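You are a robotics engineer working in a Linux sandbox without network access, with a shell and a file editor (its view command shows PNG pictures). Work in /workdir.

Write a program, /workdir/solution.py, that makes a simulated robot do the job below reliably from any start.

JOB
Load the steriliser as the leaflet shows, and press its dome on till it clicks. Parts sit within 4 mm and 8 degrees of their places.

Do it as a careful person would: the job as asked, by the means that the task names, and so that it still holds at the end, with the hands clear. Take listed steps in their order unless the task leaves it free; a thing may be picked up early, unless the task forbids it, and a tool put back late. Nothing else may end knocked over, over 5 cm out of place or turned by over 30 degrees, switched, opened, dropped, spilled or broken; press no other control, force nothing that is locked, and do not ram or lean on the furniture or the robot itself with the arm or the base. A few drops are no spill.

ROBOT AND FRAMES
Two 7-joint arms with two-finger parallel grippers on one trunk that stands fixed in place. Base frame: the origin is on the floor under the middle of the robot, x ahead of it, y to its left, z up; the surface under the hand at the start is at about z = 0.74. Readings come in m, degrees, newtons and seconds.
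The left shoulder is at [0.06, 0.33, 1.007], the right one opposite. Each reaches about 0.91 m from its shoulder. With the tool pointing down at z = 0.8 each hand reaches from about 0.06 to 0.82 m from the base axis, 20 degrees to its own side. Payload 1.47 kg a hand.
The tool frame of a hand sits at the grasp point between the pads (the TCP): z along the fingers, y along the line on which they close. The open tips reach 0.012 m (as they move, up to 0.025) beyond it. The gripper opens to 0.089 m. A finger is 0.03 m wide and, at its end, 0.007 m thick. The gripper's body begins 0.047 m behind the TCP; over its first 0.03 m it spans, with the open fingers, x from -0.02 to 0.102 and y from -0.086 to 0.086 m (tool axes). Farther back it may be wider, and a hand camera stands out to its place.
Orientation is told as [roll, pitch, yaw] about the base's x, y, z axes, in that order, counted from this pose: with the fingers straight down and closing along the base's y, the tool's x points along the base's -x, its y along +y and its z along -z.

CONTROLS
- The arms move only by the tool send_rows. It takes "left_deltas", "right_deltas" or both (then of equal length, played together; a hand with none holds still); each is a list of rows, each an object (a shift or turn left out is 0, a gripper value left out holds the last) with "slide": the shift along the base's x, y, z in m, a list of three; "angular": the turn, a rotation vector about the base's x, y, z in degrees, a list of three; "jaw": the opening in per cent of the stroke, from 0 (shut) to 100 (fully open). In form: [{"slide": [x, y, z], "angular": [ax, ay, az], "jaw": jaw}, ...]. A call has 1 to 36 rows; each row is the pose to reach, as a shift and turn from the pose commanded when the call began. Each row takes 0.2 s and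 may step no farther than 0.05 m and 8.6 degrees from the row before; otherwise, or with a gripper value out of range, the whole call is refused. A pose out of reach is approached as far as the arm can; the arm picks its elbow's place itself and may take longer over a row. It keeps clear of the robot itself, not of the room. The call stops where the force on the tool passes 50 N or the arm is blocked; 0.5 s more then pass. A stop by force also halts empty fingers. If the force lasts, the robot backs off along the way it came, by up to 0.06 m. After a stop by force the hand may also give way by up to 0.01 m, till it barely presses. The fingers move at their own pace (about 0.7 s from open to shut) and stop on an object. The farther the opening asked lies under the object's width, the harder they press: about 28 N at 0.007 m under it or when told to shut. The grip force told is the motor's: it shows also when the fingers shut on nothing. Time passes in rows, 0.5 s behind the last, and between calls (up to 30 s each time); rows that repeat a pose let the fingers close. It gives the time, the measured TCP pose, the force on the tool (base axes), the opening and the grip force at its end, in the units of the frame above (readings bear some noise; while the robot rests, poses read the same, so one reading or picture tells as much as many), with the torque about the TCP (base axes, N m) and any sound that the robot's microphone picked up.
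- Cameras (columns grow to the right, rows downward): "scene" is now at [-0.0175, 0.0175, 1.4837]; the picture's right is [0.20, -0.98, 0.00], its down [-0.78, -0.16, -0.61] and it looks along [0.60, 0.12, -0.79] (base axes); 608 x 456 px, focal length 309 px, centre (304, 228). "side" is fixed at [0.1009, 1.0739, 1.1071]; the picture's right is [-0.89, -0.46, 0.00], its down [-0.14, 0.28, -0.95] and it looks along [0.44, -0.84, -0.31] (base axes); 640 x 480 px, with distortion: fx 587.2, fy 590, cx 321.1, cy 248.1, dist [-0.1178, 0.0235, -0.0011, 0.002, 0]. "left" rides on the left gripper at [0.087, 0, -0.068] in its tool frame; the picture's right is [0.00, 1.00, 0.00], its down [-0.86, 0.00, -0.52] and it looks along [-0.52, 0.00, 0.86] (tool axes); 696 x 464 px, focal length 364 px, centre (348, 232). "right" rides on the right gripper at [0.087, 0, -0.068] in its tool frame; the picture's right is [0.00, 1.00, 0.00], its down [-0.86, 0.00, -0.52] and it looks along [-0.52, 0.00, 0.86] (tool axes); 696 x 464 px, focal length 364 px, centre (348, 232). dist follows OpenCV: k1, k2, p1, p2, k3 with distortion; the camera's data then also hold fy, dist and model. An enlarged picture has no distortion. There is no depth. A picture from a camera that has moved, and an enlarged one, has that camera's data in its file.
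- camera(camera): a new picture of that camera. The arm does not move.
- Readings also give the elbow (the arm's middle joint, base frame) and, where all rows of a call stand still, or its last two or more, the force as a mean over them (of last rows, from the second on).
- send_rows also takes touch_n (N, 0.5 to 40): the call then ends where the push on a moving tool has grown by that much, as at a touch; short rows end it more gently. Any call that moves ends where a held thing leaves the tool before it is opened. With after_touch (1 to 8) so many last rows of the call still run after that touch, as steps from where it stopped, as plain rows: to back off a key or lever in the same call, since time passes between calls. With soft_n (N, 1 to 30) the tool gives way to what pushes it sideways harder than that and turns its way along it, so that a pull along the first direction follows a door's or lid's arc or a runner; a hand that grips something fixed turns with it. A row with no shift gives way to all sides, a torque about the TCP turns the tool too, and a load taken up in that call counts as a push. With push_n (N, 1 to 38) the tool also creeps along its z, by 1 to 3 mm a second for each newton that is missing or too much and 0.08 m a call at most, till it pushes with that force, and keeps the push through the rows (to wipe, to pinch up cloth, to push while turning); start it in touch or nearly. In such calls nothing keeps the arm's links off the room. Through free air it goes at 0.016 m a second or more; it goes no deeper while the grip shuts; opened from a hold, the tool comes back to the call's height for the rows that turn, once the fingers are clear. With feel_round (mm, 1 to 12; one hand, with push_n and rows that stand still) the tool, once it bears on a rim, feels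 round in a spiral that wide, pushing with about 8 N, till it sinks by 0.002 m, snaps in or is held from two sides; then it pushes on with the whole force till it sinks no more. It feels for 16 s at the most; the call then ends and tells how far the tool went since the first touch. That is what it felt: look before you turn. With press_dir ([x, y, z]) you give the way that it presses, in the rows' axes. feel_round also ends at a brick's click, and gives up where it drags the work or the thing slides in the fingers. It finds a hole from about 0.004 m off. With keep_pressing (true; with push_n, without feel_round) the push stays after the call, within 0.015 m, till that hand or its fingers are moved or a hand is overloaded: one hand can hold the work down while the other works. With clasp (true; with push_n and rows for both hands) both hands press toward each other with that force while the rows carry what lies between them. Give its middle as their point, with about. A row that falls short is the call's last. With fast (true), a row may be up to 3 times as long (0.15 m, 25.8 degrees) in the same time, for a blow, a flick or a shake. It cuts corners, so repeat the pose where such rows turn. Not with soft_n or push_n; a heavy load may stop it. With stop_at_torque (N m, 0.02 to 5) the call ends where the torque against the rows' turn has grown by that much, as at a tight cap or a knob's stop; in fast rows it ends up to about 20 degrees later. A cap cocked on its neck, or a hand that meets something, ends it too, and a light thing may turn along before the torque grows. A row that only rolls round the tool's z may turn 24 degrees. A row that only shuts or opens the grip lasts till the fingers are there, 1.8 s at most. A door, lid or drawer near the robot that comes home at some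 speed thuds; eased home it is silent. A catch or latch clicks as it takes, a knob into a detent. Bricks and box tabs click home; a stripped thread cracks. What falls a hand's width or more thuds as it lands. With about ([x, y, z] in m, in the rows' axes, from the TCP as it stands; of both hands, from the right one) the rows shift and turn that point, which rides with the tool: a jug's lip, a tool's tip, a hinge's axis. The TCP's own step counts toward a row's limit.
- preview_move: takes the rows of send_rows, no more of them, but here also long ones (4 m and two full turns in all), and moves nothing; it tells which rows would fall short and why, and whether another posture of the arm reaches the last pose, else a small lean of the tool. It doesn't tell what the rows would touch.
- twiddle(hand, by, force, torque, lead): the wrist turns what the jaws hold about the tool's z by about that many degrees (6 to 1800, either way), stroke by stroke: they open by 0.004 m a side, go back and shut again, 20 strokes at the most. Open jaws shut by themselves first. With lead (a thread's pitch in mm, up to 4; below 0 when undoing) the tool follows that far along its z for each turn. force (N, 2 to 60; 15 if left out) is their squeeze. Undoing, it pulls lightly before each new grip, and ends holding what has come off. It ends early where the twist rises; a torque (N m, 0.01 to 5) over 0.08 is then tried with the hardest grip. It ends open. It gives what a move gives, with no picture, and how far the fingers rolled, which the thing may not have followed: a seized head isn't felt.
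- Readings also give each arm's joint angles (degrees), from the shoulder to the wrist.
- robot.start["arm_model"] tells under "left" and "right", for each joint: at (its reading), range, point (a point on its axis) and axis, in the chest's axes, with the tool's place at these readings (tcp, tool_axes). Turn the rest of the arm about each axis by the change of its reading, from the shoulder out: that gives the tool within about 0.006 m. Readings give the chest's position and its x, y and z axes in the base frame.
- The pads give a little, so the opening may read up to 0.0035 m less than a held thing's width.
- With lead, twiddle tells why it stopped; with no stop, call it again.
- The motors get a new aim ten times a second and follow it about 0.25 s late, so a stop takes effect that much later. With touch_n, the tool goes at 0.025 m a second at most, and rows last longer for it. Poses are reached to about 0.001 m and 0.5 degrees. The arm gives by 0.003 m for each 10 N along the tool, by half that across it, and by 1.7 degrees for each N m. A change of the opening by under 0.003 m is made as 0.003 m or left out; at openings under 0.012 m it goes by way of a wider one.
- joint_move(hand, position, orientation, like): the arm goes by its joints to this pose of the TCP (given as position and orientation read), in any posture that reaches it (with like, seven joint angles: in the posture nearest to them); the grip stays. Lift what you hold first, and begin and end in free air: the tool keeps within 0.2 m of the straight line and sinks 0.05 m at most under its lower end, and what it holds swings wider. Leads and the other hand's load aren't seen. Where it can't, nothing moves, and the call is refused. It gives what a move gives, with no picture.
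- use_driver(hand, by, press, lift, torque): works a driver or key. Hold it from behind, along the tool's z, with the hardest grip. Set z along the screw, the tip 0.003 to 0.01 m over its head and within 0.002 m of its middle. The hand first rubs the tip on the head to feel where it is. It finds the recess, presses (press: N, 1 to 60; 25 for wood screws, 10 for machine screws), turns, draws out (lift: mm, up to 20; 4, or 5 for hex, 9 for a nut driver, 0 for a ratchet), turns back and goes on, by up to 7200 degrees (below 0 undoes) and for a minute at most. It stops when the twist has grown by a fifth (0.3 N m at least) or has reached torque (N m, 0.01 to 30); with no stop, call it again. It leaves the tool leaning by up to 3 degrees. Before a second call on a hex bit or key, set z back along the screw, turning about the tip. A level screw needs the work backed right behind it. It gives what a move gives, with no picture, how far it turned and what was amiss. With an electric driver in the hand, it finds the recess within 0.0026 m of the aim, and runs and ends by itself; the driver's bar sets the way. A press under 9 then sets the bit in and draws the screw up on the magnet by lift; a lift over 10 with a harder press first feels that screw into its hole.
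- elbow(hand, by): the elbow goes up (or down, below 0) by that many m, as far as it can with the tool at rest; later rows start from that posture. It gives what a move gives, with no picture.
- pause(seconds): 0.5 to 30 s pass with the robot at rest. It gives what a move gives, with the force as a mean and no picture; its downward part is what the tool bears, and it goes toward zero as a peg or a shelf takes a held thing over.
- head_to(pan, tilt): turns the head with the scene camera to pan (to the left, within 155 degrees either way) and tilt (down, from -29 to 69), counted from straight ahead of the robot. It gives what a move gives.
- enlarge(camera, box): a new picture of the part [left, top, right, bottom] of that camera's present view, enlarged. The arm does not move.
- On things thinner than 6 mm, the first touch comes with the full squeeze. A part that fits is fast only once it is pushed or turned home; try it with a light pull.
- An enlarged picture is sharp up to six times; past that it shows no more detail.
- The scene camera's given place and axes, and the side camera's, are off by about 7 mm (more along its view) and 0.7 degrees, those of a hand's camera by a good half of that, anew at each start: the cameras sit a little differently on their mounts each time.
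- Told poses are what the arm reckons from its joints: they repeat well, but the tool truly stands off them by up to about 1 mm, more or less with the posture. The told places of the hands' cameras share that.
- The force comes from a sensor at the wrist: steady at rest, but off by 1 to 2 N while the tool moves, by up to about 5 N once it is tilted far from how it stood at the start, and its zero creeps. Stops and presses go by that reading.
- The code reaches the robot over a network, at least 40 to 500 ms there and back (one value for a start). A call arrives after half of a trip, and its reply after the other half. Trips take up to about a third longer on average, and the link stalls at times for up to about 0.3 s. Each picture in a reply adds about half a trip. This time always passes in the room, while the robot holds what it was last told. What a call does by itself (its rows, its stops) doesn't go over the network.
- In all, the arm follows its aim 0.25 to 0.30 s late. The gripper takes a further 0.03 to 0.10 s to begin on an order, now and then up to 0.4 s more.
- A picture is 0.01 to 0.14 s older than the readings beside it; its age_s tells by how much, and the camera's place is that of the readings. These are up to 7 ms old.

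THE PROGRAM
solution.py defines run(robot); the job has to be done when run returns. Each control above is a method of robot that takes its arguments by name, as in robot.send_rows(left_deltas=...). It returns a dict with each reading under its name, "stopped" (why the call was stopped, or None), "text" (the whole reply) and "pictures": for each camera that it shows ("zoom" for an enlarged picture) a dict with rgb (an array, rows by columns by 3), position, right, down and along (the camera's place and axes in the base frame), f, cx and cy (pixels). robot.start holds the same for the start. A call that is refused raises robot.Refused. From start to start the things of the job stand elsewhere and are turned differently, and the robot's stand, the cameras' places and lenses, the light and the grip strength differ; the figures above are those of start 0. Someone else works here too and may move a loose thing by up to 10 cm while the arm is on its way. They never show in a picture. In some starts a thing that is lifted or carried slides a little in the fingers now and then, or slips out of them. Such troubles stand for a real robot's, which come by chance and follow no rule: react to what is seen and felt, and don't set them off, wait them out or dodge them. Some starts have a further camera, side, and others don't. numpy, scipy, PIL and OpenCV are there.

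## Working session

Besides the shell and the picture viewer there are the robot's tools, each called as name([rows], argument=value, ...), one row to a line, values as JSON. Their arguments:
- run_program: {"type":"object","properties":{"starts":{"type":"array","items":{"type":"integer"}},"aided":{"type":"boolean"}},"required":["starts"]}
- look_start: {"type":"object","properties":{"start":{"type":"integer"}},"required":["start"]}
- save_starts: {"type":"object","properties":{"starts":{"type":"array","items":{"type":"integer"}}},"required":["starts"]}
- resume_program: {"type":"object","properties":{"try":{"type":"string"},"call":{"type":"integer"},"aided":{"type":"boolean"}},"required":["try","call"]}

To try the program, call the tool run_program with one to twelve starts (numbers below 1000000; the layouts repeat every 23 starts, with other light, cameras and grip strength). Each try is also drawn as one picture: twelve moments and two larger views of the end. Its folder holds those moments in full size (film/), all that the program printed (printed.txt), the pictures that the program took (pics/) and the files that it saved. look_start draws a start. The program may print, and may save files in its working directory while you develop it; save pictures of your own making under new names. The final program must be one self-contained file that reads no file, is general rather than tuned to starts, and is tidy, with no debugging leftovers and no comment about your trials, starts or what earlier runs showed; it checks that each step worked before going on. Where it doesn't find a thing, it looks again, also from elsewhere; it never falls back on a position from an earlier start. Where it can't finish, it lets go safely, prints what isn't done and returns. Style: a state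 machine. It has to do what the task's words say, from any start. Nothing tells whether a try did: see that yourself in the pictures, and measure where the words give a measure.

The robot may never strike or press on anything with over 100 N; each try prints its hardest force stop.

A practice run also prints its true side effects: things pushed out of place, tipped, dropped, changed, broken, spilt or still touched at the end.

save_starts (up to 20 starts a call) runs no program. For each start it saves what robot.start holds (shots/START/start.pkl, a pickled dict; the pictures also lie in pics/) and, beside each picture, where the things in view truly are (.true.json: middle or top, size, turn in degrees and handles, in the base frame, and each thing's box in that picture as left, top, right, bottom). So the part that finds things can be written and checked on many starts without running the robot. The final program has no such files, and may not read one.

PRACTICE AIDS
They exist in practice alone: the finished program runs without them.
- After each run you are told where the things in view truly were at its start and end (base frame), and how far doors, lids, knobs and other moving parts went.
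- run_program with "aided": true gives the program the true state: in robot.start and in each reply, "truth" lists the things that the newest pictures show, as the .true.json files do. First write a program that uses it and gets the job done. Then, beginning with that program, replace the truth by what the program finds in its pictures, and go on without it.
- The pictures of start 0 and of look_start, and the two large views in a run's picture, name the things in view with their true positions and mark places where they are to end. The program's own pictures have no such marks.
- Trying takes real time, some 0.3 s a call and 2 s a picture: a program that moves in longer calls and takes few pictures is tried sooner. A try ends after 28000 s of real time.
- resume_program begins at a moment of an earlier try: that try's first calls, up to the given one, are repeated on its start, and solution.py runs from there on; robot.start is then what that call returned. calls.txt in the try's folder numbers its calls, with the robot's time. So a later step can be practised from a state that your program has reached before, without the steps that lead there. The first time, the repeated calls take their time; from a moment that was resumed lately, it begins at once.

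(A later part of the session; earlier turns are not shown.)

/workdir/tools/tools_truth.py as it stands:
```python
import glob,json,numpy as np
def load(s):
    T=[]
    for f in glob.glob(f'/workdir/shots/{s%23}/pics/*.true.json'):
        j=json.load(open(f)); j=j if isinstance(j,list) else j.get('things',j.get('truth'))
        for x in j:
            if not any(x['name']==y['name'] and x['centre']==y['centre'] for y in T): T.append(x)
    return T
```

```bash
cd /workdir && grep -v '^$' runs/031_start80/printed.txt | grep -v "^      #" | cut -c1-260 | head -230
```

```text
SURVEY #0 t0
    mounts ['[-2.8 -1.0 -4.6 0.2 -0.2 0.2]', '[2.7 1.2 -1.8 0.3 0.3 0.1]']
    FOUND [] MISSING ['bottle']
SEARCH #18 t27
    FOUND ['bottle e[-0.3 -2.5 -0.6] T91/90[0.596 0.626 0.764]'] MISSING []
CALIBRATE #24 t64
    mounts ['[-2.5 -4.7 -3.9 -0.1 -0.2 0.2]', '[3.3 1.0 -3.4 0.2 0.2 0.2]']
    base e[0.2 -0.5 -0.3] T0/0; rack e[-0.9 -1.7 -1.5] T0/0 y0.2; collar e[0.1 0.7 -0.1] T0/0; collar e[0.2 0.3 0.1] T0/0; dome e[0.2 -0.2 -0.0] T0/0; collar e[0.3 -0.0 -0.3] T0/0; soother e[0.1 -0.9 -0.8] T0/0; teat e[0.4 -0.1 0.8] T0/0; teat e[-0.1 0.3 0.7] 
INSPECT #35 t84
    
MOVE #43 t104 left rack at [0.746 0.516 0.777] T0 -> [0.719 0.216 0.754] T0 merit -7.8 r12 open 37 att [19. -0. 10.] cpu3.7
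APPROACH #43 t104
    fit#46 rack e[0.8 1.4 -2.9] T0/0 y0.2 moved[1.8 3.1 -1.4] 0.3deg s0.91
MOVE #46 t112 left rack at [0.748 0.519 0.776] T0 -> [0.719 0.216 0.754] T0 merit -7.8 r12 open 37 att [11. -0. 20.] cpu3.0
APPROACH #46 t112
    fit#48 rack e[1.6 1.3 -2.9] T0/0 y0.2 moved[0.8 -0.1 -0.0] 0.2deg s0.96
    held#56 rack e[2.2 2.3 -2.6] T1/0 y0.3 moved[0.0 2.1 0.9] 0.4deg s0.82 n1
    held#60 rack e[2.5 2.6 -2.4] T0/1 y0.1 moved[-0.0 0.1 -0.8] 0.1deg s0.74 n1
INSPECT #65 t141
    rack off3.2 T0
MOVE #71 t150 left collar at [ 0.562 -0.082  0.75 ] T0 -> [0.78  0.246 0.76 ] T0 merit -9.2 r21 open 55 att [-9. -0. 20.] cpu4.0
APPROACH #71 t150
    fit#75 collar e[2.7 2.3 -1.1] T0/0 moved[2.6 1.6 -1.0] 0.0deg s0.99/0.70
MOVE #75 t160 left collar at [ 0.565 -0.081  0.749] T0 -> [0.78  0.246 0.76 ] T0 merit -9.2 r21 open 55 att [-9. -0. 20.] cpu3.6
APPROACH #75 t160
    fit#77 collar e[2.4 2.5 -1.6] T0/0 moved[-0.3 0.2 -0.5] 0.0deg s0.98/0.70
    held#83 collar e[3.2 2.0 -3.0] T1/0 moved[1.0 1.8 -2.2] 0.5deg s0.79 n1
    held#87 collar e[0.8 3.2 -2.7] T0/1 moved[0.4 -0.2 0.5] 0.0deg s0.82 n1
    fit#87 rack e[1.3 2.8 -2.0] T0/0 y0.2 moved[-0.1 3.6 0.2] 0.3deg s0.92
    fit#95 rack e[1.1 2.9 -2.0] T1/0 y0.2 moved[-0.2 0.1 0.0] 0.2deg s0.95
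    fit#95 collar e[0.6 2.5 -3.0] T1/0 moved[-0.6 -0.2 -0.2] 0.0deg s0.87/0.61
MOVE #95 t192 left collar at [0.552 0.001 0.75 ] T0 -> [0.749 0.155 0.76 ] T1 merit -9.3 r21 open 55 att [-3.  0. 20.] cpu2.6
APPROACH #95 t192
    fit#100 collar e[2.4 2.7 -0.9] T0/0 moved[2.3 2.4 -1.0] 0.0deg s1.00/0.70
MOVE #100 t202 left collar at [0.554 0.004 0.749] T0 -> [0.749 0.155 0.76 ] T1 merit -9.3 r21 open 55 att [-73.   0.  20.] cpu2.6
APPROACH #100 t202
    fit#102 collar e[2.2 -1.0 -1.6] T0/0 moved[-0.3 -3.6 -0.7] 0.0deg s0.96/0.65
MOVE #102 t207 left collar at [0.554 0.    0.748] T0 -> [0.749 0.155 0.76 ] T1 merit -9.3 r21 open 55 att [-74.   0.  20.] cpu2.6
APPROACH #102 t207
    fit#104 collar e[2.4 -0.8 -2.0] T0/0 moved[0.2 0.2 -0.4] 0.0deg s0.97/0.68
    held#110 collar e[3.3 -0.9 -3.2] T0/0 moved[2.6 0.9 -0.8] 0.1deg s0.79 n1
    held#114 collar e[3.2 -0.3 -2.7] T1/1 moved[0.3 0.2 0.0] 0.3deg s0.80 n1
    fit#114 rack e[3.2 -0.4 -2.2] T0/0 y0.3 moved[2.1 -3.3 -0.2] 0.3deg s0.89
    fit#123 rack e[2.9 -0.5 -2.2] T0/0 y0.2 moved[-0.3 -0.1 -0.0] 0.1deg s0.90
    fit#123 collar e[2.4 -0.6 -2.9] T0/0 moved[-0.4 0.1 -0.3] 0.0deg s0.83/0.62
MOVE #123 t238 left collar at [ 0.557 -0.237  0.75 ] T0 -> [0.652 0.236 0.76 ] T0 merit -10.1 r21 open 55 att [-41.   0.  20.] cpu1.3
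APPROACH #123 t238
    fit#128 collar e[3.6 -0.1 -1.3] T0/0 moved[3.2 -0.1 -1.1] 0.0deg s0.97/0.71
MOVE #128 t246 left collar at [ 0.561 -0.237  0.749] T0 -> [0.652 0.236 0.76 ] T0 merit -10.2 r21 open 55 att [-49.   0.  20.] cpu1.0
APPROACH #128 t246
    fit#130 collar e[3.2 -0.4 -1.9] T0/0 moved[-0.4 -0.3 -0.5] 0.0deg s0.99/0.69
    held#136 collar e[3.0 0.4 -2.6] T1/0 moved[1.9 1.5 -0.8] 0.7deg s0.82 n1
    held#140 collar e[-0.5 3.6 -3.4] T1/1 moved[0.5 -0.0 -0.5] 0.4deg s0.82 n1
    fit#140 rack e[0.3 3.8 -3.0] T1/0 y0.3 moved[-2.6 4.2 -0.9] 0.5deg s0.89
    fit#148 rack e[0.3 3.4 -3.0] T1/0 y0.3 moved[-0.0 -0.3 -0.0] 0.2deg s0.88
    fit#148 collar e[-0.1 3.0 -3.6] T1/0 moved[-0.6 -0.3 -0.3] 0.0deg s0.75/0.55
INSPECT #148 t276
    fit#154 collar e[-0.2 0.1 -2.9] T171/0 moved[-1.1 0.7 0.6] 8.6deg s0.42
    fit#154 collar e[1.1 0.7 -5.0] T180/0 moved[1.2 0.5 -2.1] 0.0deg s0.47
    fit#154 collar e[0.3 -0.1 -3.9] T164/0 moved[-0.8 0.5 -1.5] 15.4deg s0.53
    fit#154 collar e[-0.2 -1.4 -3.2] T180/0 moved[-1.3 -0.8 -0.8] 0.0deg s0.47
    fit#154 collar e[1.2 0.8 -4.0] T3/0 moved[0.1 1.4 -1.0] 2.3deg s0.53
    fit#154 collar e[0.6 0.9 -3.2] T164/0 moved[-0.4 1.4 -0.2] 15.7deg s0.42
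    fit#154 collar e[1.1 1.1 -5.9] T180/0 moved[0.0 1.7 -2.9] 0.0deg s0.44
    rack off2.9 T0; collar off1.8 T0; collar off2.5 T0; collar off2.4 T0
MOVE #154 t284 left teat at [0.478 0.026 0.76 ] T0 -> [0.78  0.246 0.779] T0 merit -9.9 r12.7 open 38 att [-81.   0.  10.] cpu1.8
APPROACH #154 t284
    fit#157 teat e[1.8 -0.9 -0.8] T0/0 moved[1.4 -0.7 -1.6] 0.1deg s1.00
    held#166 teat e[2.8 -1.1 -2.6] T0/0 moved[2.7 0.5 -1.3] 0.3deg s0.89 n1
    held#171 teat e[2.9 0.4 -2.6] T0/0 moved[0.2 0.1 -0.4] 0.1deg s0.83 n1
    fit#171 rack e[3.0 0.6 -2.3] T0/0 y0.2 moved[1.7 1.3 0.1] 0.3deg s0.83
    fit#180 rack e[2.0 0.0 -2.2] T0/0 y0.3 moved[0.0 0.4 0.2] 0.1deg s0.91
    fit#180 teat e[1.8 0.5 -3.1] T0/0 moved[0.6 1.3 0.1] 0.1deg s1.00
MOVE #180 t321 left teat at [ 0.499 -0.339  0.76 ] T0 -> [0.751 0.154 0.779] T0 merit -12.4 r12.7 open 38 att [-56.   0.  30.] cpu0.8
APPROACH #180 t321
    fit#185 teat e[3.7 -1.0 -0.3] T0/0 moved[3.4 -0.8 -1.1] 0.0deg s1.00
MOVE #185 t328 left teat at [ 0.503 -0.34   0.759] T0 -> [0.751 0.154 0.779] T0 merit -12.4 r12.7 open 38 att [-53.   0.  30.] cpu0.9
APPROACH #185 t328
    fit#187 teat e[3.4 -0.6 -1.0] T0/0 moved[-0.3 0.4 -0.7] 0.0deg s1.00
    held#195 teat e[3.0 0.6 -5.4] T1/0 moved[2.0 1.2 -3.2] 0.8deg s0.76 n1
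    held#199 teat e[3.3 0.5 -3.1] T1/1 moved[0.0 0.5 0.2] 0.4deg s0.66 n1
    fit#199 rack e[2.6 -0.2 -2.7] T0/0 y0.3 moved[0.5 -0.2 -0.5] 0.1deg s0.93
    TRUTH#205 collar is at [0.748, 0.153, 0.772] T0
    fit#205 rack e[3.1 -0.0 -2.2] T1/0 y0.6 moved[-0.5 -0.8 0.5] 0.0deg s0.90
    fit#205 teat e[3.2 -0.1 -2.9] T0/0 moved[0.8 0.5 0.0] 0.0deg s1.00
MOVE #205 t357 right teat at [ 0.644 -0.284  0.76 ] T0 -> [0.653 0.237 0.78 ] T1 merit -12.2 r12.7 open 38 att [58. -0. 30.] cpu0.5
APPROACH #205 t357
    fit#210 teat e[0.0 0.9 0.7] T0/0 moved[0.1 0.6 -0.0] 0.0deg s1.00
    held#216 teat e[0.3 0.1 -2.3] T0/0 moved[0.2 -0.7 -3.1] 0.4deg s0.97 n1
    held#221 teat e[0.3 -0.0 -2.6] T1/1 moved[-0.3 -0.1 -0.8] 0.8deg s0.78 n1
    fit#221 rack e[1.0 0.7 -1.4] T0/0 y0.4 moved[-2.1 0.7 0.8] 0.2deg s0.87
    fit#230 rack e[1.0 0.4 -0.8] T0/0 y0.3 moved[0.1 0.7 0.6] 0.1deg s0.92
    fit#230 teat e[0.6 0.5 -1.4] T0/0 moved[-0.1 0.6 -0.2] 0.0deg s1.00
INSPECT #230 t393
    rack off3.2 T0; collar off1.9 T0; collar off2.4 T0; collar off2.4 T0; teat off1.1 T0; teat off3.3 T0; teat off3.1 T0
MOVE #239 t406 left soother at [0.452 0.229 0.763] T0 -> [0.686 0.277 0.766] T0 merit -9.2 r9.3 open 32 att [-10.  -0.  -0.] cpu3.2
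APPROACH #239 t406
    fit#243 soother e[1.2 1.7 -1.5] T0/0 moved[0.4 2.7 -1.4] 0.0deg s0.98/0.65
MOVE #243 t415 left soother at [0.452 0.232 0.761] T0 -> [0.686 0.277 0.766] T0 merit -9.2 r9.3 open 32 att [-19.   0.   0.] cpu2.8
APPROACH #243 t415
    fit#245 soother e[1.3 1.7 -2.4] T0/0 moved[0.1 -0.1 -0.9] 0.0deg s0.92/0.66
    held#253 soother e[1.7 1.6 -2.7] T0/3 moved[0.6 1.6 -1.0] 0.4deg s0.67 n1
    held#257 soother e[1.1 2.4 -3.2] T0/3 moved[0.0 0.5 -0.6] 0.1deg s0.62 n1
    fit#257 rack e[1.7 1.4 -3.1] T0/0 y0.6 moved[0.5 3.1 -0.6] 0.3deg s0.88
    TRUTH#265 teat is at [0.748, 0.153, 0.801] T0
    TRUTH#265 collar is at [0.78, 0.247, 0.772] T0
    TRUTH#265 teat is at [0.65, 0.238, 0.801] T0
    TRUTH#265 collar is at [0.649, 0.237, 0.772] T0
    fit#265 rack e[1.4 1.5 -3.3] T1/0 y-0.3 moved[-0.3 -0.8 -0.2] 0.2deg s0.86
    fit#265 soother e[0.8 0.8 -1.4] T1/0 moved[-0.1 -0.2 -1.0] 0.0deg s0.98/0.63
MOVE #265 t447 left soother at [0.531 0.307 0.771] T0 -> [0.655 0.185 0.766] T1 merit -9.4 r9.3 open 32 att [-72.   0.  -0.] cpu1.1
APPROACH #265 t447
    fit#269 soother e[1.8 0.2 -1.9] T0/0 moved[1.7 1.2 -1.1] 0.0deg s1.00/0.66
    held#275 soother e[1.5 -0.4 -3.8] T0/2 moved[0.9 0.3 -1.1] 0.3deg s0.55 n1
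    held#279 soother e[1.1 1.7 -3.9] T1/2 moved[0.4 1.0 -0.3] 0.3deg s0.55 n1
    fit#279 rack e[1.5 1.6 -4.0] T1/0 y-0.3 moved[0.0 0.1 -0.7] 0.1deg s0.84
    fit#286 rack e[0.4 1.5 -4.1] T1/0 y-0.2 moved[-0.1 -0.1 -0.0] 0.1deg s0.81
    fit#286 soother e[0.8 1.2 -1.4] T1/0 moved[1.0 -0.7 -1.0] 0.0deg s0.96/0.65
INSPECT #286 t477
    fit#292 soother e[1.2 0.2 8.3] T177/0 moved[-0.7 -0.3 -1.3] 2.4deg s0.50
    fit#292 soother e[1.0 0.3 8.2] T180/0 moved[-0.1 0.1 -0.2] 0.0deg s0.47
    fit#292 soother e[0.9 1.6 8.2] T179/0 moved[-0.7 0.6 -0.9] 0.9deg s0.48
    fit#292 soother e[0.9 1.7 8.1] T180/0 moved[-0.0 0.1 -0.1] 0.0deg s0.49
    rack off1.2 T0; collar off2.6 T1; collar off2.5 T1; collar off2.1 T1; soother off2.0 T0; teat off3.3 T0; teat off1.6 T0; soother off2.0 T0; teat off1.2 T0
MOVE #292 t486 left bottle at [0.584 0.416 0.795] T0 -> [0.784 0.194 0.758] T0 merit -6.8 r24.5 open 62 att [44. -0. 20.] cpu8.8
APPROACH #292 t486
    fit#295 bottle e[-0.2 2.7 -1.0] T0/0 moved[0.2 3.8 -0.3] 0.1deg s0.54/0.45
MOVE #295 t499 left bottle at [0.584 0.42  0.795] T0 -> [0.784 0.194 0.758] T0 merit -6.8 r24.5 open 62 att [38. -0. 20.] cpu7.8
APPROACH #295 t499
    fit#297 bottle e[0.0 2.7 -1.2] T0/0 moved[0.2 0.0 -0.3] 0.1deg s0.59/0.47
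    held#301 bottle e[0.0 2.2 -5.3] T2/0 moved[-1.3 0.4 -4.0] 1.5deg s0.42 n1
    held#305 bottle e[1.5 2.2 -5.8] T0/2 moved[0.1 0.5 -0.6] 0.1deg s0.41 n1
    fit#305 rack e[1.0 1.2 -3.3] T0/0 y-0.3 moved[0.1 0.7 0.7] 0.1deg s0.67
    fit#312 rack e[1.4 0.8 -2.3] T0/0 y-0.5 moved[0.4 -0.4 1.0] 0.3deg s0.84
    fit#312 bottle e[2.5 1.7 -2.9] T0/0 moved[1.6 0.1 -0.3] 0.1deg s0.47/0.42
MOVE #312 t533 left bottle at [0.459 0.33  0.796] T0 -> [0.74  0.282 0.76 ] T0 merit -6.2 r24.5 open 62 att [ 3.  0. 10.] cpu4.4
APPROACH #312 t533
    fit#316 bottle e[1.6 1.8 -0.6] T0/0 moved[0.5 3.7 -0.4] 0.1deg s0.64/0.63
MOVE #316 t542 left bottle at [0.46  0.334 0.795] T0 -> [0.74  0.282 0.76 ] T0 merit -6.2 r24.5 open 62 att [-2. -0. 10.] cpu4.8
APPROACH #316 t542
    fit#318 bottle e[2.0 1.4 -1.0] T0/0 moved[0.4 -0.4 -0.4] 0.2deg s0.62/0.59
    held#322 bottle e[0.1 1.8 -4.3] T2/1 moved[-0.9 1.2 -3.6] 1.8deg s0.61 n1
    held#327 bottle e[0.8 2.4 -3.8] T0/2 moved[0.1 0.8 0.3] 0.5deg s0.52 n1
    fit#327 rack e[1.5 1.1 -2.2] T0/0 y-0.3 moved[0.1 0.3 0.1] 0.2deg s0.88
    fit#334 rack e[0.9 1.6 -2.3] T1/0 y0.2 moved[0.4 -0.4 -0.1] 0.1deg s0.85
    fit#334 bottle e[1.2 1.1 -2.9] T1/0 moved[-0.4 -0.9 -0.0] 0.1deg s0.64/0.61
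MOVE #334 t574 left bottle at [0.595 0.626 0.762] T90 -> [0.51  0.    0.764] T90 RELAY merit -12.5 r24.5 open 62 att [35. -0. -0.] cpu2.4
APPROACH #334 t574
    fit#337 bottle e[0.3 2.0 -3.1] T89/90 moved[1.1 4.3 -0.4] 1.4deg s0.76/0.60
MOVE #337 t579 left bottle at [0.596 0.63  0.762] T89 -> [0.51  0.    0.764] T90 RELAY merit -12.5 r24.5 open 62 att [35. -0.  1.] cpu2.1
APPROACH #337 t579
    fit#339 bottle e[0.2 1.9 -2.9] T89/90 moved[-0.1 -0.1 0.2] 0.1deg s0.75/0.61
    held#343 bottle e[0.2 1.6 -6.0] T87/90 moved[-0.8 1.1 -4.1] 1.7deg s0.67 n1
    held#347 bottle e[-0.4 1.8 -6.0] T90/93 moved[-0.6 -0.0 -0.3] 0.1deg s0.63 n1
    fit#356 bottle e[0.7 3.3 -1.4] T89/90 moved[2.7 1.3 -1.9] 1.5deg s0.73/0.56
MOVE #356 t608 left bottle at [0.553 0.041 0.763] T89 -> [0.696 0.149 0.76 ] T1 merit -12.5 r24.5 open 62 att [225.   0.  49.] cpu1.0
APPROACH #356 t608
    fit#361 bottle e[-0.5 -4.0 -1.3] T90/90 moved[-1.2 -7.3 0.2] 1.2deg s0.69/0.54
MOVE #361 t617 left bottle at [0.551 0.034 0.763] T90 -> [0.696 0.149 0.76 ] T1 merit -11.8 r24.5 open 62 att [ 45.  -0. -30.] cpu0.8
APPROACH #361 t617
    fit#363 bottle e[-0.8 1.1 -2.0] T90/90 moved[-0.3 5.1 -0.8] 0.2deg s0.69/0.62
MOVE #363 t622 left bottle at [0.551 0.039 0.762] T90 -> [0.696 0.149 0.76 ] T1 merit -13.2 r24.5 open 62 att [225.   0.  50.] cpu1.0
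APPROACH #363 t622
    fit#365 bottle e[-0.5 -4.3 -2.0] T90/90 moved[0.4 -5.3 -0.0] 0.7deg s0.71/0.53
MOVE #365 t628 left bottle at [0.552 0.034 0.762] T90 -> [0.696 0.149 0.76 ] T1 merit -13.0 r24.5 open 62 att [225.   0.  50.] cpu1.0
APPROACH #365 t628
    fit#367 bottle e[-0.6 -4.3 -2.1] T91/90 moved[-0.1 0.0 -0.0] 1.0deg s0.70/0.57
    held#377 bottle e[-0.9 -3.9 -3.6] T88/90 moved[0.8 -0.9 -1.5] 2.9deg s0.60 n1
    held#382 bottle e[3.7 2.5 -3.3] T0/3 moved[0.5 0.3 -1.1] 0.9deg s0.69 n1
    fit#382 rack e[0.9 0.8 -2.6] T0/0 y0.2 moved[0.0 -0.9 -0.3] 0.3deg s0.91
    fit#389 rack e[2.6 1.3 -2.7] T0/0 y0.3 moved[0.7 0.6 -0.1] 0.2deg s0.88
    fit#389 bottle e[2.7 1.3 -2.9] T0/0 moved[-0.5 -0.8 -0.3] 0.1deg s0.64/0.58
INSPECT #389 t662
    fit#395 teat e[-0.8 -1.6 -2.3] T0/0 moved[-0.7 -0.5 -0.0] 0.0deg s0.53
    fit#395 soother e[1.6 0.3 8.5] T173/0 moved[0.4 1.5 -1.6] 7.0deg s0.48
    fit#395 soother e[1.6 0.4 7.9] T180/0 moved[-0.0 0.1 -0.5] 0.0deg s0.43
    fit#395 soother e[1.3 1.4 8.3] T178/0 moved[0.3 1.6 -1.5] 2.3deg s0.45
    fit#395 soother e[1.2 1.7 8.1] T180/0 moved[-0.0 0.3 -0.2] 0.0deg s0.45
    fit#395 bottle e[-0.4 -1.8 17.7] T179/0 moved[-0.9 -0.8 -1.9] 1.0deg s0.44
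    fit#395 bottle e[-0.6 -2.1 18.5] T180/0 moved[-0.1 -0.3 0.8] 0.0deg s0.42
    fit#395 bottle e[1.5 -0.1 19.0] T180/0 moved[0.2 0.3 0.3] 0.0deg s0.43
    rack off3.9 T0; collar off2.7 T1; collar off2.5 T1; collar off2.0 T1; soother off4.1 T0; teat off1.2 T0; teat off3.1 T0; soother off4.6 T0; teat off2.2 T0; bottle off2.3 T0; bottle off1.3 T0; bottle off1.6 T0
MOVE #395 t670 left soother at [0.687 0.279 0.785] T0 -> [0.688 0.276 0.766] T0 merit -9.3 r9.3 open 32 att [-6.  0. -0.] cpu1.6
APPROACH #395 t670
    fit#398 soother e[0.2 1.6 -3.0] T0/0 moved[-1.2 -0.1 0.1] 0.1deg s1.00/0.50
    held#409 soother e[-0.8 0.0 -4.1] T0/0 moved[0.0 0.0 0.0] 0.0deg s0.29 n15
    held#413 soother e[0.7 1.8 -3.9] T1/0 moved[1.0 1.9 -1.1] 0.5deg s0.82 n1
    fit#413 rack e[0.6 0.8 -3.2] T0/0 y0.1 moved[-0.9 3.4 -1.0] 0.1deg s0.85
    fit#421 rack e[0.8 1.0 -3.2] T0/0 y0.0 moved[0.2 0.2 -0.0] 0.2deg s0.87
    fit#421 soother e[1.8 0.9 -0.5] T0/0 moved[0.8 -1.0 -0.2] 0.0deg s0.98/0.70
MOVE #421 t708 left soother at [0.656 0.183 0.785] T0 -> [0.655 0.186 0.766] T0 merit -9.3 r9.3 open 32 att [-37.   0.   0.] cpu0.9
APPROACH #421 t708
    fit#426 soother e[1.4 -1.6 -3.0] T0/0 moved[0.0 0.0 0.0] 0.0deg s0.00/0.00
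    LOST soother e[1.4 -1.6 -3.0] T0/0 [0.656 0.183 0.785]
SEARCH #426 t715
    TRUTH#430 soother is at [0.655, 0.185, 0.788] T0
    fit#434 soother e[0.6 -1.5 9.9] T177/0 moved[-0.8 0.1 1.9] 3.5deg s0.44
    fit#434 soother e[0.3 -1.6 10.2] T180/0 moved[-0.3 -0.1 0.3] 0.0deg s0.40
    FOUND ['soother e[-0.6 -2.0 -0.0] T0/0[0.654 0.183 0.788]'] MISSING []
INSPECT #434 t726
    fit#440 teat e[-0.5 -1.0 -2.3] T3/0 moved[0.1 -1.5 2.3] 2.7deg s0.55
    fit#440 teat e[-1.2 -1.5 -2.1] T0/0 moved[-0.7 -0.6 0.3] 0.0deg s0.55
    fit#440 soother e[1.2 1.2 7.9] T179/0 moved[-1.4 0.6 -1.7] 1.2deg s0.47
    fit#440 soother e[1.2 1.3 7.8] T180/0 moved[-0.0 0.1 -0.1] 0.0deg s0.48
    fit#440 soother e[1.1 -0.3 8.4] T175/0 moved[0.9 2.1 -1.6] 4.8deg s0.47
    fit#440 soother e[1.0 -0.1 8.0] T180/0 moved[-0.1 0.2 -0.4] 0.0deg s0.47
    fit#440 bottle e[-0.9 -1.9 18.5] T180/0 moved[-0.2 -0.4 0.7] 0.0deg s0.43
    rack off0.5 T0; collar off2.5 T1; collar off1.8 T1; teat off3.4 T0; teat off1.6 T0; soother off2.1 T0; teat off1.2 T0; bottle off4.4 T0; bottle off2.3 T0; bottle off3.5 T0; soother off1.9 T0
MOVE #440 t734 left bottle at [0.739 0.279 0.816] T0 -> [0.741 0.283 0.758] T0 merit -6.2 r24.5 open 62 att [-10.   0.  10.] cpu6.7
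APPROACH #440 t734
    fit#443 bottle e[1.0 1.6 -2.2] T0/0 moved[1.8 3.4 0.1] 0.2deg s0.60/0.59
MOVE #443 t747 left bottle at [0.694 0.148 0.816] T0 -> [0.696 0.15  0.758] T0 merit -6.0 r24.5 open 62 att [-13.   0.  10.] cpu3.5
APPROACH #443 t747
    fit#445 bottle e[1.8 1.7 -2.5] T0/0 moved[0.5 3.0 -0.2] 0.2deg s0.46/0.43
MOVE #445 t752 left dome at [ 0.738 -0.072  0.819] T0 -> [0.719 0.216 0.766] T0 merit -8.8 r18 open 49 att [-34.  -0.  30.] cpu2.0
APPROACH #445 t752
    fit#448 dome e[2.6 0.2 -1.2] T0/0 moved[2.4 0.4 -1.2] 0.0deg s1.00
    held#455 dome e[1.8 0.0 -2.2] T0/0 moved[0.4 0.2 -0.6] 0.3deg s0.41 n1
    held#459 dome e[1.9 -0.2 -2.8] T0/1 moved[-0.0 0.2 -0.5] 0.1deg s0.39 n1
    fit#459 base e[0.3 -0.3 -4.3] T0/0 moved[-0.5 -0.7 -0.1] 0.0deg s0.84
INSPECT #464 t786
    rack off0.5 T0; collar off2.5 T1; dome off1.9 T0; collar off1.8 T1; teat off3.4 T0; teat off1.6 T0; soother off2.1 T0; teat off1.2 T0; bottle off1.9 T0; bottle off2.3 T0; bottle off1.9 T0; soother off1.9 T0
PRESS #470 t794
INSPECT #489 t823
    rack off0.5 T0; collar off2.5 T1; dome off1.7 T0; collar off1.8 T1; teat off3.4 T0; teat off1.6 T0; soother off2.1 T0; teat off1.2 T0; bottle off1.9 T0; bottle off2.3 T0; bottle off1.9 T0; soother off1.9 T0
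FINISH #496 t833
Done: the steriliser is loaded and its dome has clicked.
END 498 838.1 cpu 146 real 1025
```

```bash
cd /workdir && cat src/30_vision.py
```

```text
# ---------------------------------------------------------------- pictures

# For each colour, the mix of red, green and blue that is high on it and low on all the others.
CHANNELS = np.array([[0, -1, 1], [1, -1.3, 0.3], [0.5, 0.5, -1], [-0.75, 1, -0.25], [0.33, 0.34, 0.33], [0, 0, 0]])
HUES = {PURPLE: (36, 95, 0.16), PINK: (-8, 33, 0.24), AMBER: (-80, -28, 0.30), GREEN: (-178, -120, 0.17)}


class Mount:
    """What is known of one camera: how it truly sits against its told place, and how it shows the table."""

    def __init__(self):
        self.error = np.zeros(6)
        self.grey = None


class View:
    """One picture of a hand's camera, with the tool pose and the opening at which it was taken."""

    def __init__(self, picture, mount, tool, width):
        axes = np.column_stack([picture["right"], picture["down"], picture["along"]])
        self.told = Pose(np.array(picture["position"], float), Rotation.from_matrix(axes).as_matrix())
        self.focal, self.centre = picture["f"], np.array([picture["cx"], picture["cy"]]) - 0.5
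        self.mount, self.tool, self.fingers = mount, tool, finger_blocks(width)
        rgb = np.asarray(picture["rgb"], np.float32)
        self.height, self.width = rgb.shape[:2]
        if mount.grey is None:
            mount.grey = self._table_colour(rgb)
        self.image = rgb / mount.grey
        self.labels, self.hints = self._labels(1.0), self._labels(0.65)
        self.open = self._outside_fingers()

    @property
    def camera(self):
        return self.told * Pose(self.mount.error[:3], turn(self.mount.error[3:]))

    def project(self, points):
        seen = self.camera.local(points)
        return self.centre + self.focal * seen[..., :2] / np.maximum(seen[..., 2:], 1e-3)

    def rays(self, pixels):
        flat = (np.asarray(pixels, float) - self.centre) / self.focal
        return unit(np.concatenate([flat, np.ones_like(flat[..., :1])], axis=-1) @ self.camera.R.T)

    def at_height(self, pixels, height):
        eye, rays = self.camera.p, self.rays(pixels)
        return eye + rays * ((height - eye[2]) / np.minimum(rays[..., 2], -1e-3))[..., None]

    def shows(self, points, others=()):
        """Which of the points are in the picture, and behind neither a finger nor one of the other things."""
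        pixels, eye = self.project(points), self.camera.p
        shown = np.all((pixels > 3) & (pixels < np.array([self.width, self.height]) - 4), axis=-1)
        shown &= ~np.any([block.hides(self.tool.local(eye), self.tool.local(points)) for block in self.fingers], axis=0)
        for other in others:
            shown[shown] = ~other.hides(eye, points[shown])
        return shown

    def sample(self, pixels):
        pixels = pixels.astype(np.float32)
        return cv2.remap(self.image, pixels[..., 0], pixels[..., 1], cv2.INTER_LINEAR, borderMode=cv2.BORDER_REPLICATE)

    def index(self, pixels):
        """Rows and columns of the pixels, those outside put on the picture's frame."""
        pixels = np.clip(np.rint(pixels), 0, [self.width - 1, self.height - 1]).astype(int)
        return pixels[..., 1], pixels[..., 0]

    def _table_colour(self, rgb):
        x, y = np.meshgrid(np.arange(0.5, 0.9, 0.01), np.arange(-0.4, 0.65, 0.01))
        points = np.column_stack([x.ravel(), y.ravel(), np.full(x.size, TABLE)])
        colours = cv2.blur(rgb, (5, 5))[self.index(self.project(points[self.shows(points)]))] + 1
        code = np.log(np.column_stack([colours[:, 1] ** 0.3, colours[:, 0] / colours[:, 1], colours[:, 2] / colours[:, 1]]))
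        near = np.linalg.norm(code[::10, None] - code, axis=-1) < 0.05
        dark = colours[::10, 1] < np.percentile(colours[:, 1], 70)
        return np.median(colours[near[np.argmax(near.sum(axis=1) * dark)]], axis=0)

    def _labels(self, strictness):
        image = cv2.GaussianBlur(self.image, (0, 0), 0.7)
        light = image.mean(axis=2)
        red, blue = image[..., 0] - image[..., 1], image[..., 2] - image[..., 1]
        hue, strength = np.degrees(np.arctan2(blue, red)), np.hypot(red, blue) / (light + 0.25)
        bright = max(1.45, 0.4 + 0.53 * np.percentile(light, 98))
        labels = np.where((light > bright) & (strength < 0.2), WHITE, NOTHING).astype(np.uint8)
        for colour, (low, high, least) in HUES.items():
            labels[(hue > low) & (hue < high) & (strength > strictness * least)] = colour
        return labels

    def _outside_fingers(self):
        mask = np.zeros((self.height, self.width), np.uint8)
        for block in self.fingers:
            corners = np.clip(self.project(self.tool.apply(block.surface(1.0))), -5000, 5000)
            cv2.fillConvexPoly(mask, cv2.convexHull(corners.astype(np.int32)), 1)
        mask = cv2.dilate(mask, np.ones((9, 9), np.uint8))
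        mask[[0, -1]] = mask[:, [0, -1]] = 1
        return mask == 0

    def blobs(self, mask, least):
        """Middles and areas, in pixels, of the connected parts of a mask."""
        _, _, stats, middles = cv2.connectedComponentsWithStats(mask.astype(np.uint8))
        keep = stats[1:, cv2.CC_STAT_AREA] >= least
        return middles[1:][keep], stats[1:, cv2.CC_STAT_AREA][keep]

    def holes(self, plate):
        """Pixels at the middles of the dark round holes that this picture shows in a green plate at that pose."""
        height = abs((plate.p - self.camera.p) @ plate.axis)
        size = int(np.clip(10 * MM * self.focal / height, 5, 61)) | 1
        disc = cv2.getStructuringElement(cv2.MORPH_ELLIPSE, (size, size))
        light = cv2.GaussianBlur(self.image[..., 1], (0, 0), 0.6)
        depth = 1 - light / np.maximum(cv2.morphologyEx(light, cv2.MORPH_CLOSE, disc), 0.2)
        in_green = cv2.morphologyEx((self.labels == GREEN).astype(np.uint8), cv2.MORPH_CLOSE, disc) > 0
        count, parts = cv2.connectedComponents(((depth > 0.3) & in_green).astype(np.uint8))
        rows, columns = np.nonzero(parts)
        part, weight = parts[rows, columns], np.minimum(depth[rows, columns], 0.6) - 0.25
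        total = np.maximum(np.bincount(part, weight, count), 1e-9)
        middles = np.column_stack([np.bincount(part, weight * c, count) / total for c in (columns, rows)])[1:]
        rays = self.rays(middles)
        slant = np.maximum(np.abs(rays @ plate.axis), 0.05)
        area = np.bincount(part, minlength=count)[1:] * (height / self.focal) ** 2 * (rays @ self.camera.axis / slant) ** 3
        radius = np.sqrt(area / np.pi)
        return middles[(radius > 1.4 * MM) & (radius < 4 * MM)]


# ---------------------------------------------------------------- measuring poses

@dataclass
class Marks:
    """Points of a thing, each found to lie a gap off its expected place, across the line of sight."""
    points: np.ndarray
    normals: np.ndarray
    gaps: np.ndarray
    sought: int


def visible_edges(thing, view, others):
    """Points, normals and colours of the thing's colour borders that the picture should show, and their share of all."""
    unsquash = np.linalg.inv(thing.squash)
    points, normals, colours = thing.kind.shape.edges(thing.pose.local(view.camera.p) @ unsquash)
    points, normals = thing.pose.apply(points @ thing.squash), unit(normals @ unsquash) @ thing.pose.R.T
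    plain = (colours != WHITE) | (thing.kind is base_kind)
    keep = plain & view.shows(points + 0.7 * MM * normals) & view.shows(points - 0.7 * MM * normals, others)
    return points[keep], normals[keep], colours[keep], keep.sum() / max(plain.sum(), 1)


def edge_marks(thing, view, reach, others):
    """Looks along each expected colour border for the true one, up to reach away."""
    points, normals, colours, _ = visible_edges(thing, view, others)
    if not len(points):
        return Marks(points, normals, np.zeros(0), 0)
    step = max(0.5 * view.camera.local(thing.middle)[2] / view.focal, 0.12 * MM)
    half = int(np.ceil(reach / step)) + 4
    offsets = step * np.arange(-half, half + 1)
    pixels = view.project(points[:, None] + offsets[:, None] * normals[:, None])
    profile = view.sample(pixels)
    profile = (profile[:, :-2] + profile[:, 1:-1] + profile[:, 2:]) / 3
    sides = np.stack([profile[:, :-4], profile[:, 4:]])
    tint, light = dot(sides, CHANNELS[colours][:, None]), sides.mean(axis=-1)
    fading = np.where(colours == WHITE, 0.88, 0.62)[:, None]
    fades = (tint[1] < fading * tint[0]) | (tint[1] / (light[1] + 0.1) < fading * tint[0] / (light[0] + 0.1))
    likely = fades & (view.hints[view.index(pixels[:, :-6])] == colours[:, None])
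    drop = np.hypot(tint[0] - tint[1], 0.5 * (np.sqrt(light[0]) - np.sqrt(light[1])))
    clear = colours == CLEAR
    drop[clear] = 0.6 * (np.linalg.norm(sides[0] - sides[1], axis=-1) / (light.mean(axis=0) + 0.5))[clear]
    likely[clear] = True
    peak = (drop[:, 1:-1] >= drop[:, :-2]) & (drop[:, 1:-1] > drop[:, 2:])
    merit = (np.minimum(drop, 0.4) * likely)[:, 1:-1] * peak * np.exp(-0.5 * (offsets[4:-4] / reach) ** 2)
    found = np.nonzero(merit.max(axis=1) > 0.04)[0]
    best = merit[found].argmax(axis=1)
    before, at, after = (drop[found, best + k] for k in range(3))
    gaps = offsets[best + 4] + 0.5 * step * (before - after) / (before - 2 * at + after)
    return Marks(points[found], normals[found], gaps, len(points))


def hole_marks(rack, view, reach, others, holes):
    """Pairs the rack's holes with those in the picture; each pair gives a mark in two directions."""
    points = rack.pose.apply(RACK_HOLES)
    points = points[view.shows(points, others)]
    if not len(points) or not len(holes):
        return Marks(points[:0], points[:0], np.zeros(0), 2 * len(points))
    sight = points - view.camera.p
    misses = view.rays(holes) * np.linalg.norm(sight, axis=1)[:, None, None] - sight[:, None]
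    misses = misses[np.arange(len(points)), np.linalg.norm(misses, axis=-1).argmin(axis=1)]
    found = np.linalg.norm(misses, axis=1) < reach
    across = unit(np.cross(sight[found], view.camera.R[:, 1]))
    normals = np.concatenate([across, unit(np.cross(sight[found], across))])
    return Marks(np.tile(points[found], (2, 1)), normals, dot(normals, np.tile(misses[found], (2, 1))), 2 * len(points))


@dataclass
class Guess:
    """A pose and how far it may be off: shifts (mm) and turns (degrees) along and about the given axes.

    It turns about the pivot, a point of the thing; about its middle if none is given.
    """
    pose: Pose
    shifts: tuple
    turns: tuple
    axes: np.ndarray = field(default_factory=lambda: np.eye(3))
    pivot: np.ndarray = None

    def terms(self, thing):
        pivot = thing.kind.shape.middle if self.pivot is None else self.pivot
        frame, lever = np.kron(np.eye(2), self.axes), np.eye(6)
        lever[:3, 3:] = np.cross(thing.pose.apply(pivot) - thing.middle, np.eye(3))
        spread = np.concatenate([np.array(self.shifts) * MM, np.radians(self.turns)])
        weights = lever.T @ frame / spread ** 2 @ frame.T
        off = np.concatenate([thing.pose.apply(pivot) - self.pose.apply(pivot),
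                              Rotation.from_matrix(thing.pose.R @ self.pose.R.T).as_rotvec()])
        return weights @ lever, -weights @ off


MOUNT_SPREAD = np.array([4 * MM] * 3 + [np.radians(0.6)] * 3)
WIDE, NEAR = (9, 6, 4, 2.5, 1.5, 1.5), (4, 2.5, 1.5, 1.5)


def adjust(guesses, views, reaches=NEAR, others=(), mounts=(), by_holes=True):
    """Fits the things (a dict of thing: guess), and the given camera mounts, to the pictures; the others may hide them.

    Returns for each thing the share of its expected marks that the pictures bear out.
    """
    things = list(guesses)
    size = 6 * (len(things) + len(mounts))
    holes = {view: view.holes(thing.pose) for thing in things for view in views if thing.kind is rack_kind and by_holes}
    shares = {}
    for reach in np.array(reaches) * MM:
        rows, gaps, weights, scales = [np.zeros((0, size))], [np.zeros(0)], [np.zeros(0)], [np.zeros(0)]
        information, pull = np.zeros((size, size)), np.zeros(size)
        for i, thing in enumerate(things):
            slot = slice(6 * i, 6 * i + 6)
            information[slot, slot], pull[slot] = guesses[thing].terms(thing)
            borne_out = sought = 0
            for view in views:
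                camera = view.camera
                distance = np.linalg.norm(thing.middle - camera.p)
                if distance > 0.75 or camera.local(thing.middle)[2] < 0.03:
                    continue
                noise = 0.15 * MM + 0.25 * distance / view.focal
                if thing.kind is rack_kind and by_holes:
                    marks, worth = hole_marks(thing, view, max(reach, 2.5 * MM), others, holes[view]), 30
                else:
                    marks, worth = edge_marks(thing, view, reach, others), 12
                borne_out += np.sum(np.abs(marks.gaps) < 0.4 * MM + 1.5 * noise)
                sought += marks.sought
                row = np.zeros((len(marks.gaps), size))
                row[:, slot] = np.hstack([marks.normals, np.cross(marks.points - thing.middle, marks.normals)])
                if view.mount in mounts:
                    first = 6 * (len(things) + mounts.index(view.mount))
                    lever = np.cross(marks.points - camera.p, marks.normals)
                    row[:, first:first + 6] = -np.hstack([marks.normals @ camera.R, lever @ camera.R])
                rows.append(row)
                gaps.append(marks.gaps)
                weights.append(np.full(len(row), min(1, worth / max(marks.sought, 1)) / noise ** 2))
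                scales.append(np.full(len(row), max(1.5 * noise, 0.3 * reach)))
            shares[thing] = borne_out / max(sought, 12)
        for k, mount in enumerate(mounts, len(things)):
            slot = slice(6 * k, 6 * k + 6)
            information[slot, slot], pull[slot] = np.diag(MOUNT_SPREAD ** -2), -mount.error / MOUNT_SPREAD ** 2
        rows, gaps, weights, scales = map(np.concatenate, (rows, gaps, weights, scales))
        change = np.zeros(size)
        for slack in (3, 1.5, 1, 1):
            trust = weights / (1 + ((gaps - rows @ change) / (slack * scales)) ** 2) ** 2
            change = np.linalg.solve(information + rows.T * trust @ rows, pull + rows.T * trust @ gaps)
        for thing, step in zip(things, change.reshape(-1, 6)):
            thing.pose = thing.pose.turned(step[3:], thing.middle).moved(step[:3])
        for mount, step in zip(mounts, change.reshape(-1, 6)[len(things):]):
            mount.error = mount.error + step
    return shares


def stood_up(thing, on_table=False):
    """The thing's pose with its axis made exactly vertical about its middle, and put on the table if that is asked."""
    pose = thing.pose.turned(swing(thing.pose.axis, np.sign(thing.pose.axis[2]) * UP), thing.middle)
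    return pose.moved((TABLE - pose.p[2] - thing.kind.shape.lowest(pose.axis)) * UP) if on_table else pose


def measure(thing, views, reaches=NEAR, others=()):
    """Fits a thing at rest; one that stands nearly upright is taken to stand exactly so if that fits about as well."""
    first = Thing(thing.kind, thing.pose)
    share = adjust({thing: Guess(thing.pose, (10, 10, 6), (15, 15, 15))}, views, reaches, others)[thing]
    for start in (thing, first):
        if 90 - abs(start.pose.tilt - 90) < (6 if thing.kind is bottle_kind else 10):
            upright = Thing(thing.kind, stood_up(start))
            on_table = np.linalg.norm(stood_up(start, on_table=True).p - upright.pose.p) < 3.5 * MM
            guess = Guess(stood_up(start, on_table), (10, 10, 0.4 if on_table else 6), (0.1, 0.1, 15))
            upright_share = adjust({upright: guess}, views, NEAR, others)[upright]
            if upright_share > 0.85 * share:
                thing.pose = upright.pose
                return upright_share
    return share


def identify(thing, views, others, doubt=1.0):
    """The thing as measured; or turned end for end, or standing, if that fits better by the factor. None if nothing fits."""
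    trials = thing.lookalikes()
    if thing.kind.shape.size < 0.04 and abs(thing.pose.axis[2]) < 0.99:
        trials += Thing(thing.kind, thing.pose.turned(swing(thing.pose.axis, UP), thing.middle)).lookalikes()
    shares = np.array([measure(trial, views, WIDE[1:], others) for trial in trials])
    best = np.argmax(shares / np.where(np.arange(len(shares)), doubt, 1))
    return trials[best] if shares[best] > thing.kind.least_share else None


def shows_through(part, colour, view):
    """Whether the picture shows that colour of the part where it should be, pale as the dome makes it."""
    points, normals, colours, _ = visible_edges(part, view, ())
    inner = (points - 2.5 * MM * normals)[colours == colour]
    if len(inner) < 8:
        return False
    pixels = view.sample(view.project(inner)[None])[0]
    return np.median(pixels @ CHANNELS[colour] / pixels.mean(axis=1)) > 0.06


def orient_rack(rack, views):
    """Finds the rack's turn: from its holes up to an eighth of a turn, then from its two dark tubes."""
    plate = rack.pose.moved(4 * MM * UP)
    spots = np.concatenate([view.at_height(view.holes(plate), plate.p[2]) for view in views]) - plate.p
    spots = spots[np.linalg.norm(spots, axis=1) < RACK.radius]
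    if len(spots) < 6:
        return
    yaws = np.radians(np.arange(0, 45, 1.5))
    shifts = MM * np.array([(x, y, 0) for x in range(-8, 9, 2) for y in range(-8, 9, 2)])
    trials = [Pose.flat(*shift, yaw) for yaw in yaws for shift in shifts]
    misses = [np.linalg.norm((trial.apply(RACK_HOLES) - spots[:, None])[..., :2], axis=-1).min(axis=1) for trial in trials]
    best = trials[np.argmax(np.exp(-(np.array(misses) / (2.5 * MM)) ** 2).sum(axis=1))]
    rack.pose = best.moved(rack.pose.p)
    adjust({rack: Guess(rack.pose, (10, 10, 2), (1, 1, 10))}, views)
    mouths = rack.pose.apply(STATION_SPOTS + 34 * MM * UP)
    darkness = np.zeros(8)
    for view in views:
        seen = view.shows(mouths) & (view.labels[view.index(view.project(mouths))] != AMBER)
        if seen.sum() >= 5:
            light = view.sample(view.project(mouths)[None])[0, :, 1]
            darkness += np.where(seen, 1 - light / np.median(light[seen]), 0)
    tubes = np.array([station is TUBE for station in STATIONS])
    eighths = np.argmax([darkness @ np.roll(tubes, k) for k in range(8)])
    rack.pose = rack.pose.turned(np.radians(45 * eighths) * rack.pose.axis, rack.pose.p)
```

```bash
cd /workdir && cat tools/off.py && cat tools/surv.py && ls runs/031_start80 runs/031_start80/pics | head -60 && for s in 83 88 103; do grep -E "mounts|base e" runs/031_start$s/printed.txt | head -3 | cut -c1-300; done
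```

```text
"""offline access to a try's pictures: V(run,start,call,width)"""
import sys,pickle,glob,time,os,json,re
for _f in sorted(glob.glob('/workdir/src/[0-9]*.py')): exec(compile(open(_f).read(),_f,'exec'))
_M={}
def folder(run,start): return f'/workdir/runs/{run:03d}_start{start}'
def cams(run,start):
    d=folder(run,start)
    calls=[int(l.split()[0]) for l in open(d+'/calls.txt') if l.split()[-1]=='camera']
    pics=[p for p in sorted(glob.glob(d+'/pics/*.png'),key=lambda p:int(os.path.basename(p).split('_')[0])) if not os.path.basename(p).startswith('000')]
    return dict(zip(calls,pics))
def _pic(p):
    j=json.load(open(p[:-4]+'.json')); j['rgb']=cv2.imread(p)[...,::-1]; return j
_CAM=Pose(CAMERA_SPOT,np.column_stack([[0,1,0],np.cross(CAMERA_VIEW,[0,1,0]),CAMERA_VIEW]))
def _view(p,mount,width):
    j=_pic(p); R=Rotation.from_matrix(np.column_stack([j['right'],j['down'],j['along']])).as_matrix()
    return View(j,mount,Pose(np.array(j['position']),R)*_CAM.inverse(),width)
def mounts(run,start):
    if (run,start) not in _M:
        l=[l for l in open(folder(run,start)+'/printed.txt') if 'mounts' in l][-1]; M={}
        for side,t in zip(('left','right'),re.findall(r"'\[(.*?)\]'",l)):
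            m=M[side]=Mount(); _view([p for p in cams(run,start).values() if side in p][0],m,STROKE)
            e=np.array(t.split(),float); m.error=np.r_[e[:3]*MM,e[3:]*DEGREE]
        _M[run,start]=M
    return _M[run,start]
def V(run,start,call,width=None):
    p=cams(run,start)[call]; return _view(p,mounts(run,start)['left' if 'left' in p else 'right'],width or STROKE)
def draw(view,things=(),reach=None,others=(),gain=85,zoom=1,box=None):
    im=np.clip(view.image*gain,0,255).astype(np.uint8)[...,::-1].copy()
    im=cv2.resize(im,None,fx=zoom,fy=zoom,interpolation=cv2.INTER_CUBIC)
    def dots(pts,c):
        for u,v in (view.project(pts)+.5)*zoom: 
            if abs(u)<1e4 and abs(v)<1e4: cv2.circle(im,(int(u),int(v)),1 if zoom>1 else 0,c,-1)
    for t in things:
        dots(visible_edges(t,view,others)[0],(0,255,255))
        if t.kind is bottle_kind: dots(t.pose.apply(16.5*MM*heading(np.arange(0,6.3,.3))),(255,255,0))
        if reach:
            m=edge_marks(t,view,reach*MM,others); dots(m.points+m.normals*m.gaps[:,None],(0,0,255))
    return im if box is None else im[int(box[1]*zoom):int(box[3]*zoom),int(box[0]*zoom):int(box[2]*zoom)]
def around(view,point,half,**k):
    u,v=view.project(np.array(point)); u=np.clip(u,half,view.width-half); v=np.clip(v,half,view.height-half)
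    return draw(view,box=(int(u-half),int(v-half),int(u-half)+2*half,int(v-half)+2*half),**k)
def sheet(ims,cols,out='/workdir/tmp/m.png'):
    h=max(i.shape[0] for i in ims); w=max(i.shape[1] for i in ims); M=np.zeros(((len(ims)+cols-1)//cols*h,cols*w,3),np.uint8)
    for k,i in enumerate(ims): M[k//cols*h:k//cols*h+i.shape[0],k%cols*w:k%cols*w+i.shape[1]]=i
    cv2.imwrite(out,M)
def at(kind,middle,axis=UP):
    p=Pose.along(np.array(middle,float),unit(np.array(axis,float))); return Thing(kind,p.moved(-p.R@kind.shape.middle))
"""offline first_sight on the first 8 pictures of tries: surv.py RUN starts..."""
exec(open('/workdir/tools/off.py').read())
import tools_truth
run=int(sys.argv[1]); sc=Scene()
for s in map(int,sys.argv[2:]):
    M={h:Mount() for h in('left','right')}; sc.things=[]; t0=time.time()
    vs=[_view(p,M['left' if 'left' in p else 'right'],STROKE) for p in list(cams(run,s).values())[:8]]
    sc.first_sight(vs); T=tools_truth.load(s); out=[]
    for t in sc.things:
        c=[x for x in T if t.kind.name in x['name'].split()[-1]]
        if not c: continue
        x=min(c,key=lambda x:np.linalg.norm(x['centre']-t.middle)); e=(t.middle-x['centre'])*1000
        if t.kind in FIXTURES: e[2]=0
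        if np.linalg.norm(e)>6 or abs(t.pose.tilt-x['tilt'])>6 and t.kind not in FIXTURES: out.append(f"{t.kind.name} e{e.round()} T{t.pose.tilt:.0f}/{x['tilt']}")
    print(s,round(time.time()-t0),'missing',[k.name for k in sc.missing()],out,flush=True)
runs/031_start80:
calls.txt
dump.pkl
film
film.png
pics
printed.txt
solution.py

runs/031_start80/pics:
000_left.json
000_left.png
000_right.json
000_right.png
000_scene.json
000_scene.png
000_side.json
000_side.png
001_left.json
001_left.png
002_right.json
002_right.png
008_right.json
008_right.png
011_right.json
011_right.png
013_right.json
013_right.png
017_left.json
017_left.png
020_left.json
020_left.png
022_left.json
022_left.png
025_left.json
025_left.png
027_left.json
027_left.png
030_left.json
030_left.png
033_left.json
033_left.png
036_left.json
036_left.png
041_right.json
041_right.png
043_right.json
043_right.png
048_left.json
048_left.png
051_left.json
051_left.png
053_left.json
053_left.png
057_left.json
057_left.png
059_left.json
059_left.png
069_left.json
069_left.png
    mounts ['[-2.8 1.2 -0.4 0.1 -0.6 0.2]', '[-1.6 -0.2 -2.3 -0.5 0.3 0.0]']
    mounts ['[-3.1 1.2 -0.3 0.1 -0.6 0.3]', '[-1.8 -1.3 -1.5 -0.6 0.4 0.0]']
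    base e[-0.7 1.3 -0.4] T0/0; rack e[-0.6 1.8 0.2] T0/0 y0.5; dome e[-0.1 1.2 -0.4] T0/0; collar e[-0.2 1.6 -0.3] T0/0; collar e[-0.8 0.9 -0.2] T0/0; collar e[-0.4 1.7 -0.3] T0/0; soother e[-0.5 0.8 1.5] T0/0; teat e[-0.1 1.0 0.7] T0/0; teat e[-0.2 0.8 0.1] T0/0; teat e[-0.6 1.2 0.4] T0/0; soother
    mounts ['[-3.0 -1.0 2.4 0.1 -0.2 0.0]', '[-2.6 1.0 -2.0 0.2 0.0 -0.2]']
    mounts ['[-3.2 -0.7 2.0 0.2 -0.1 0.0]', '[-2.0 0.2 -2.0 0.0 -0.0 -0.2]']
    rack e[-0.6 -0.8 -0.2] T0/0 y0.6; base e[-0.7 0.4 -0.5] T0/0; dome e[-0.4 -0.2 -0.2] T0/0; collar e[-0.5 -0.2 -0.5] T0/0; collar e[-0.5 -0.2 -0.4] T0/0; soother e[-0.6 -0.1 0.4] T0/0; teat e[-0.3 -0.7 0.7] T0/0; soother e[-1.1 -0.8 -0.0] T0/0; teat e[-0.7 -0.8 0.5] T0/0; teat e[-0.0 -0.0 0.5] T0
    mounts ['[-1.1 2.5 6.7 0.1 -0.2 -0.1]', '[1.5 2.0 -6.0 -0.0 -0.2 0.2]']
    mounts ['[-0.7 2.1 6.4 0.0 -0.3 -0.0]', '[1.8 1.7 -6.3 -0.1 -0.2 0.2]']
    base e[-0.2 -1.1 -0.5] T0/0; rack e[-0.2 -0.2 -0.4] T0/0 y0.1; dome e[0.8 -0.4 0.1] T0/0; collar e[-0.4 -0.8 0.0] T0/0; soother e[-0.5 -0.8 1.1] T0/0; collar e[-0.2 -0.6 -0.2] T0/0; teat e[-0.2 -1.2 0.8] T0/0; collar e[0.2 -1.5 -0.3] T0/0; soother e[-0.4 -0.8 0.2] T0/0; teat e[0.0 -1.1 0.6] T0/0
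```

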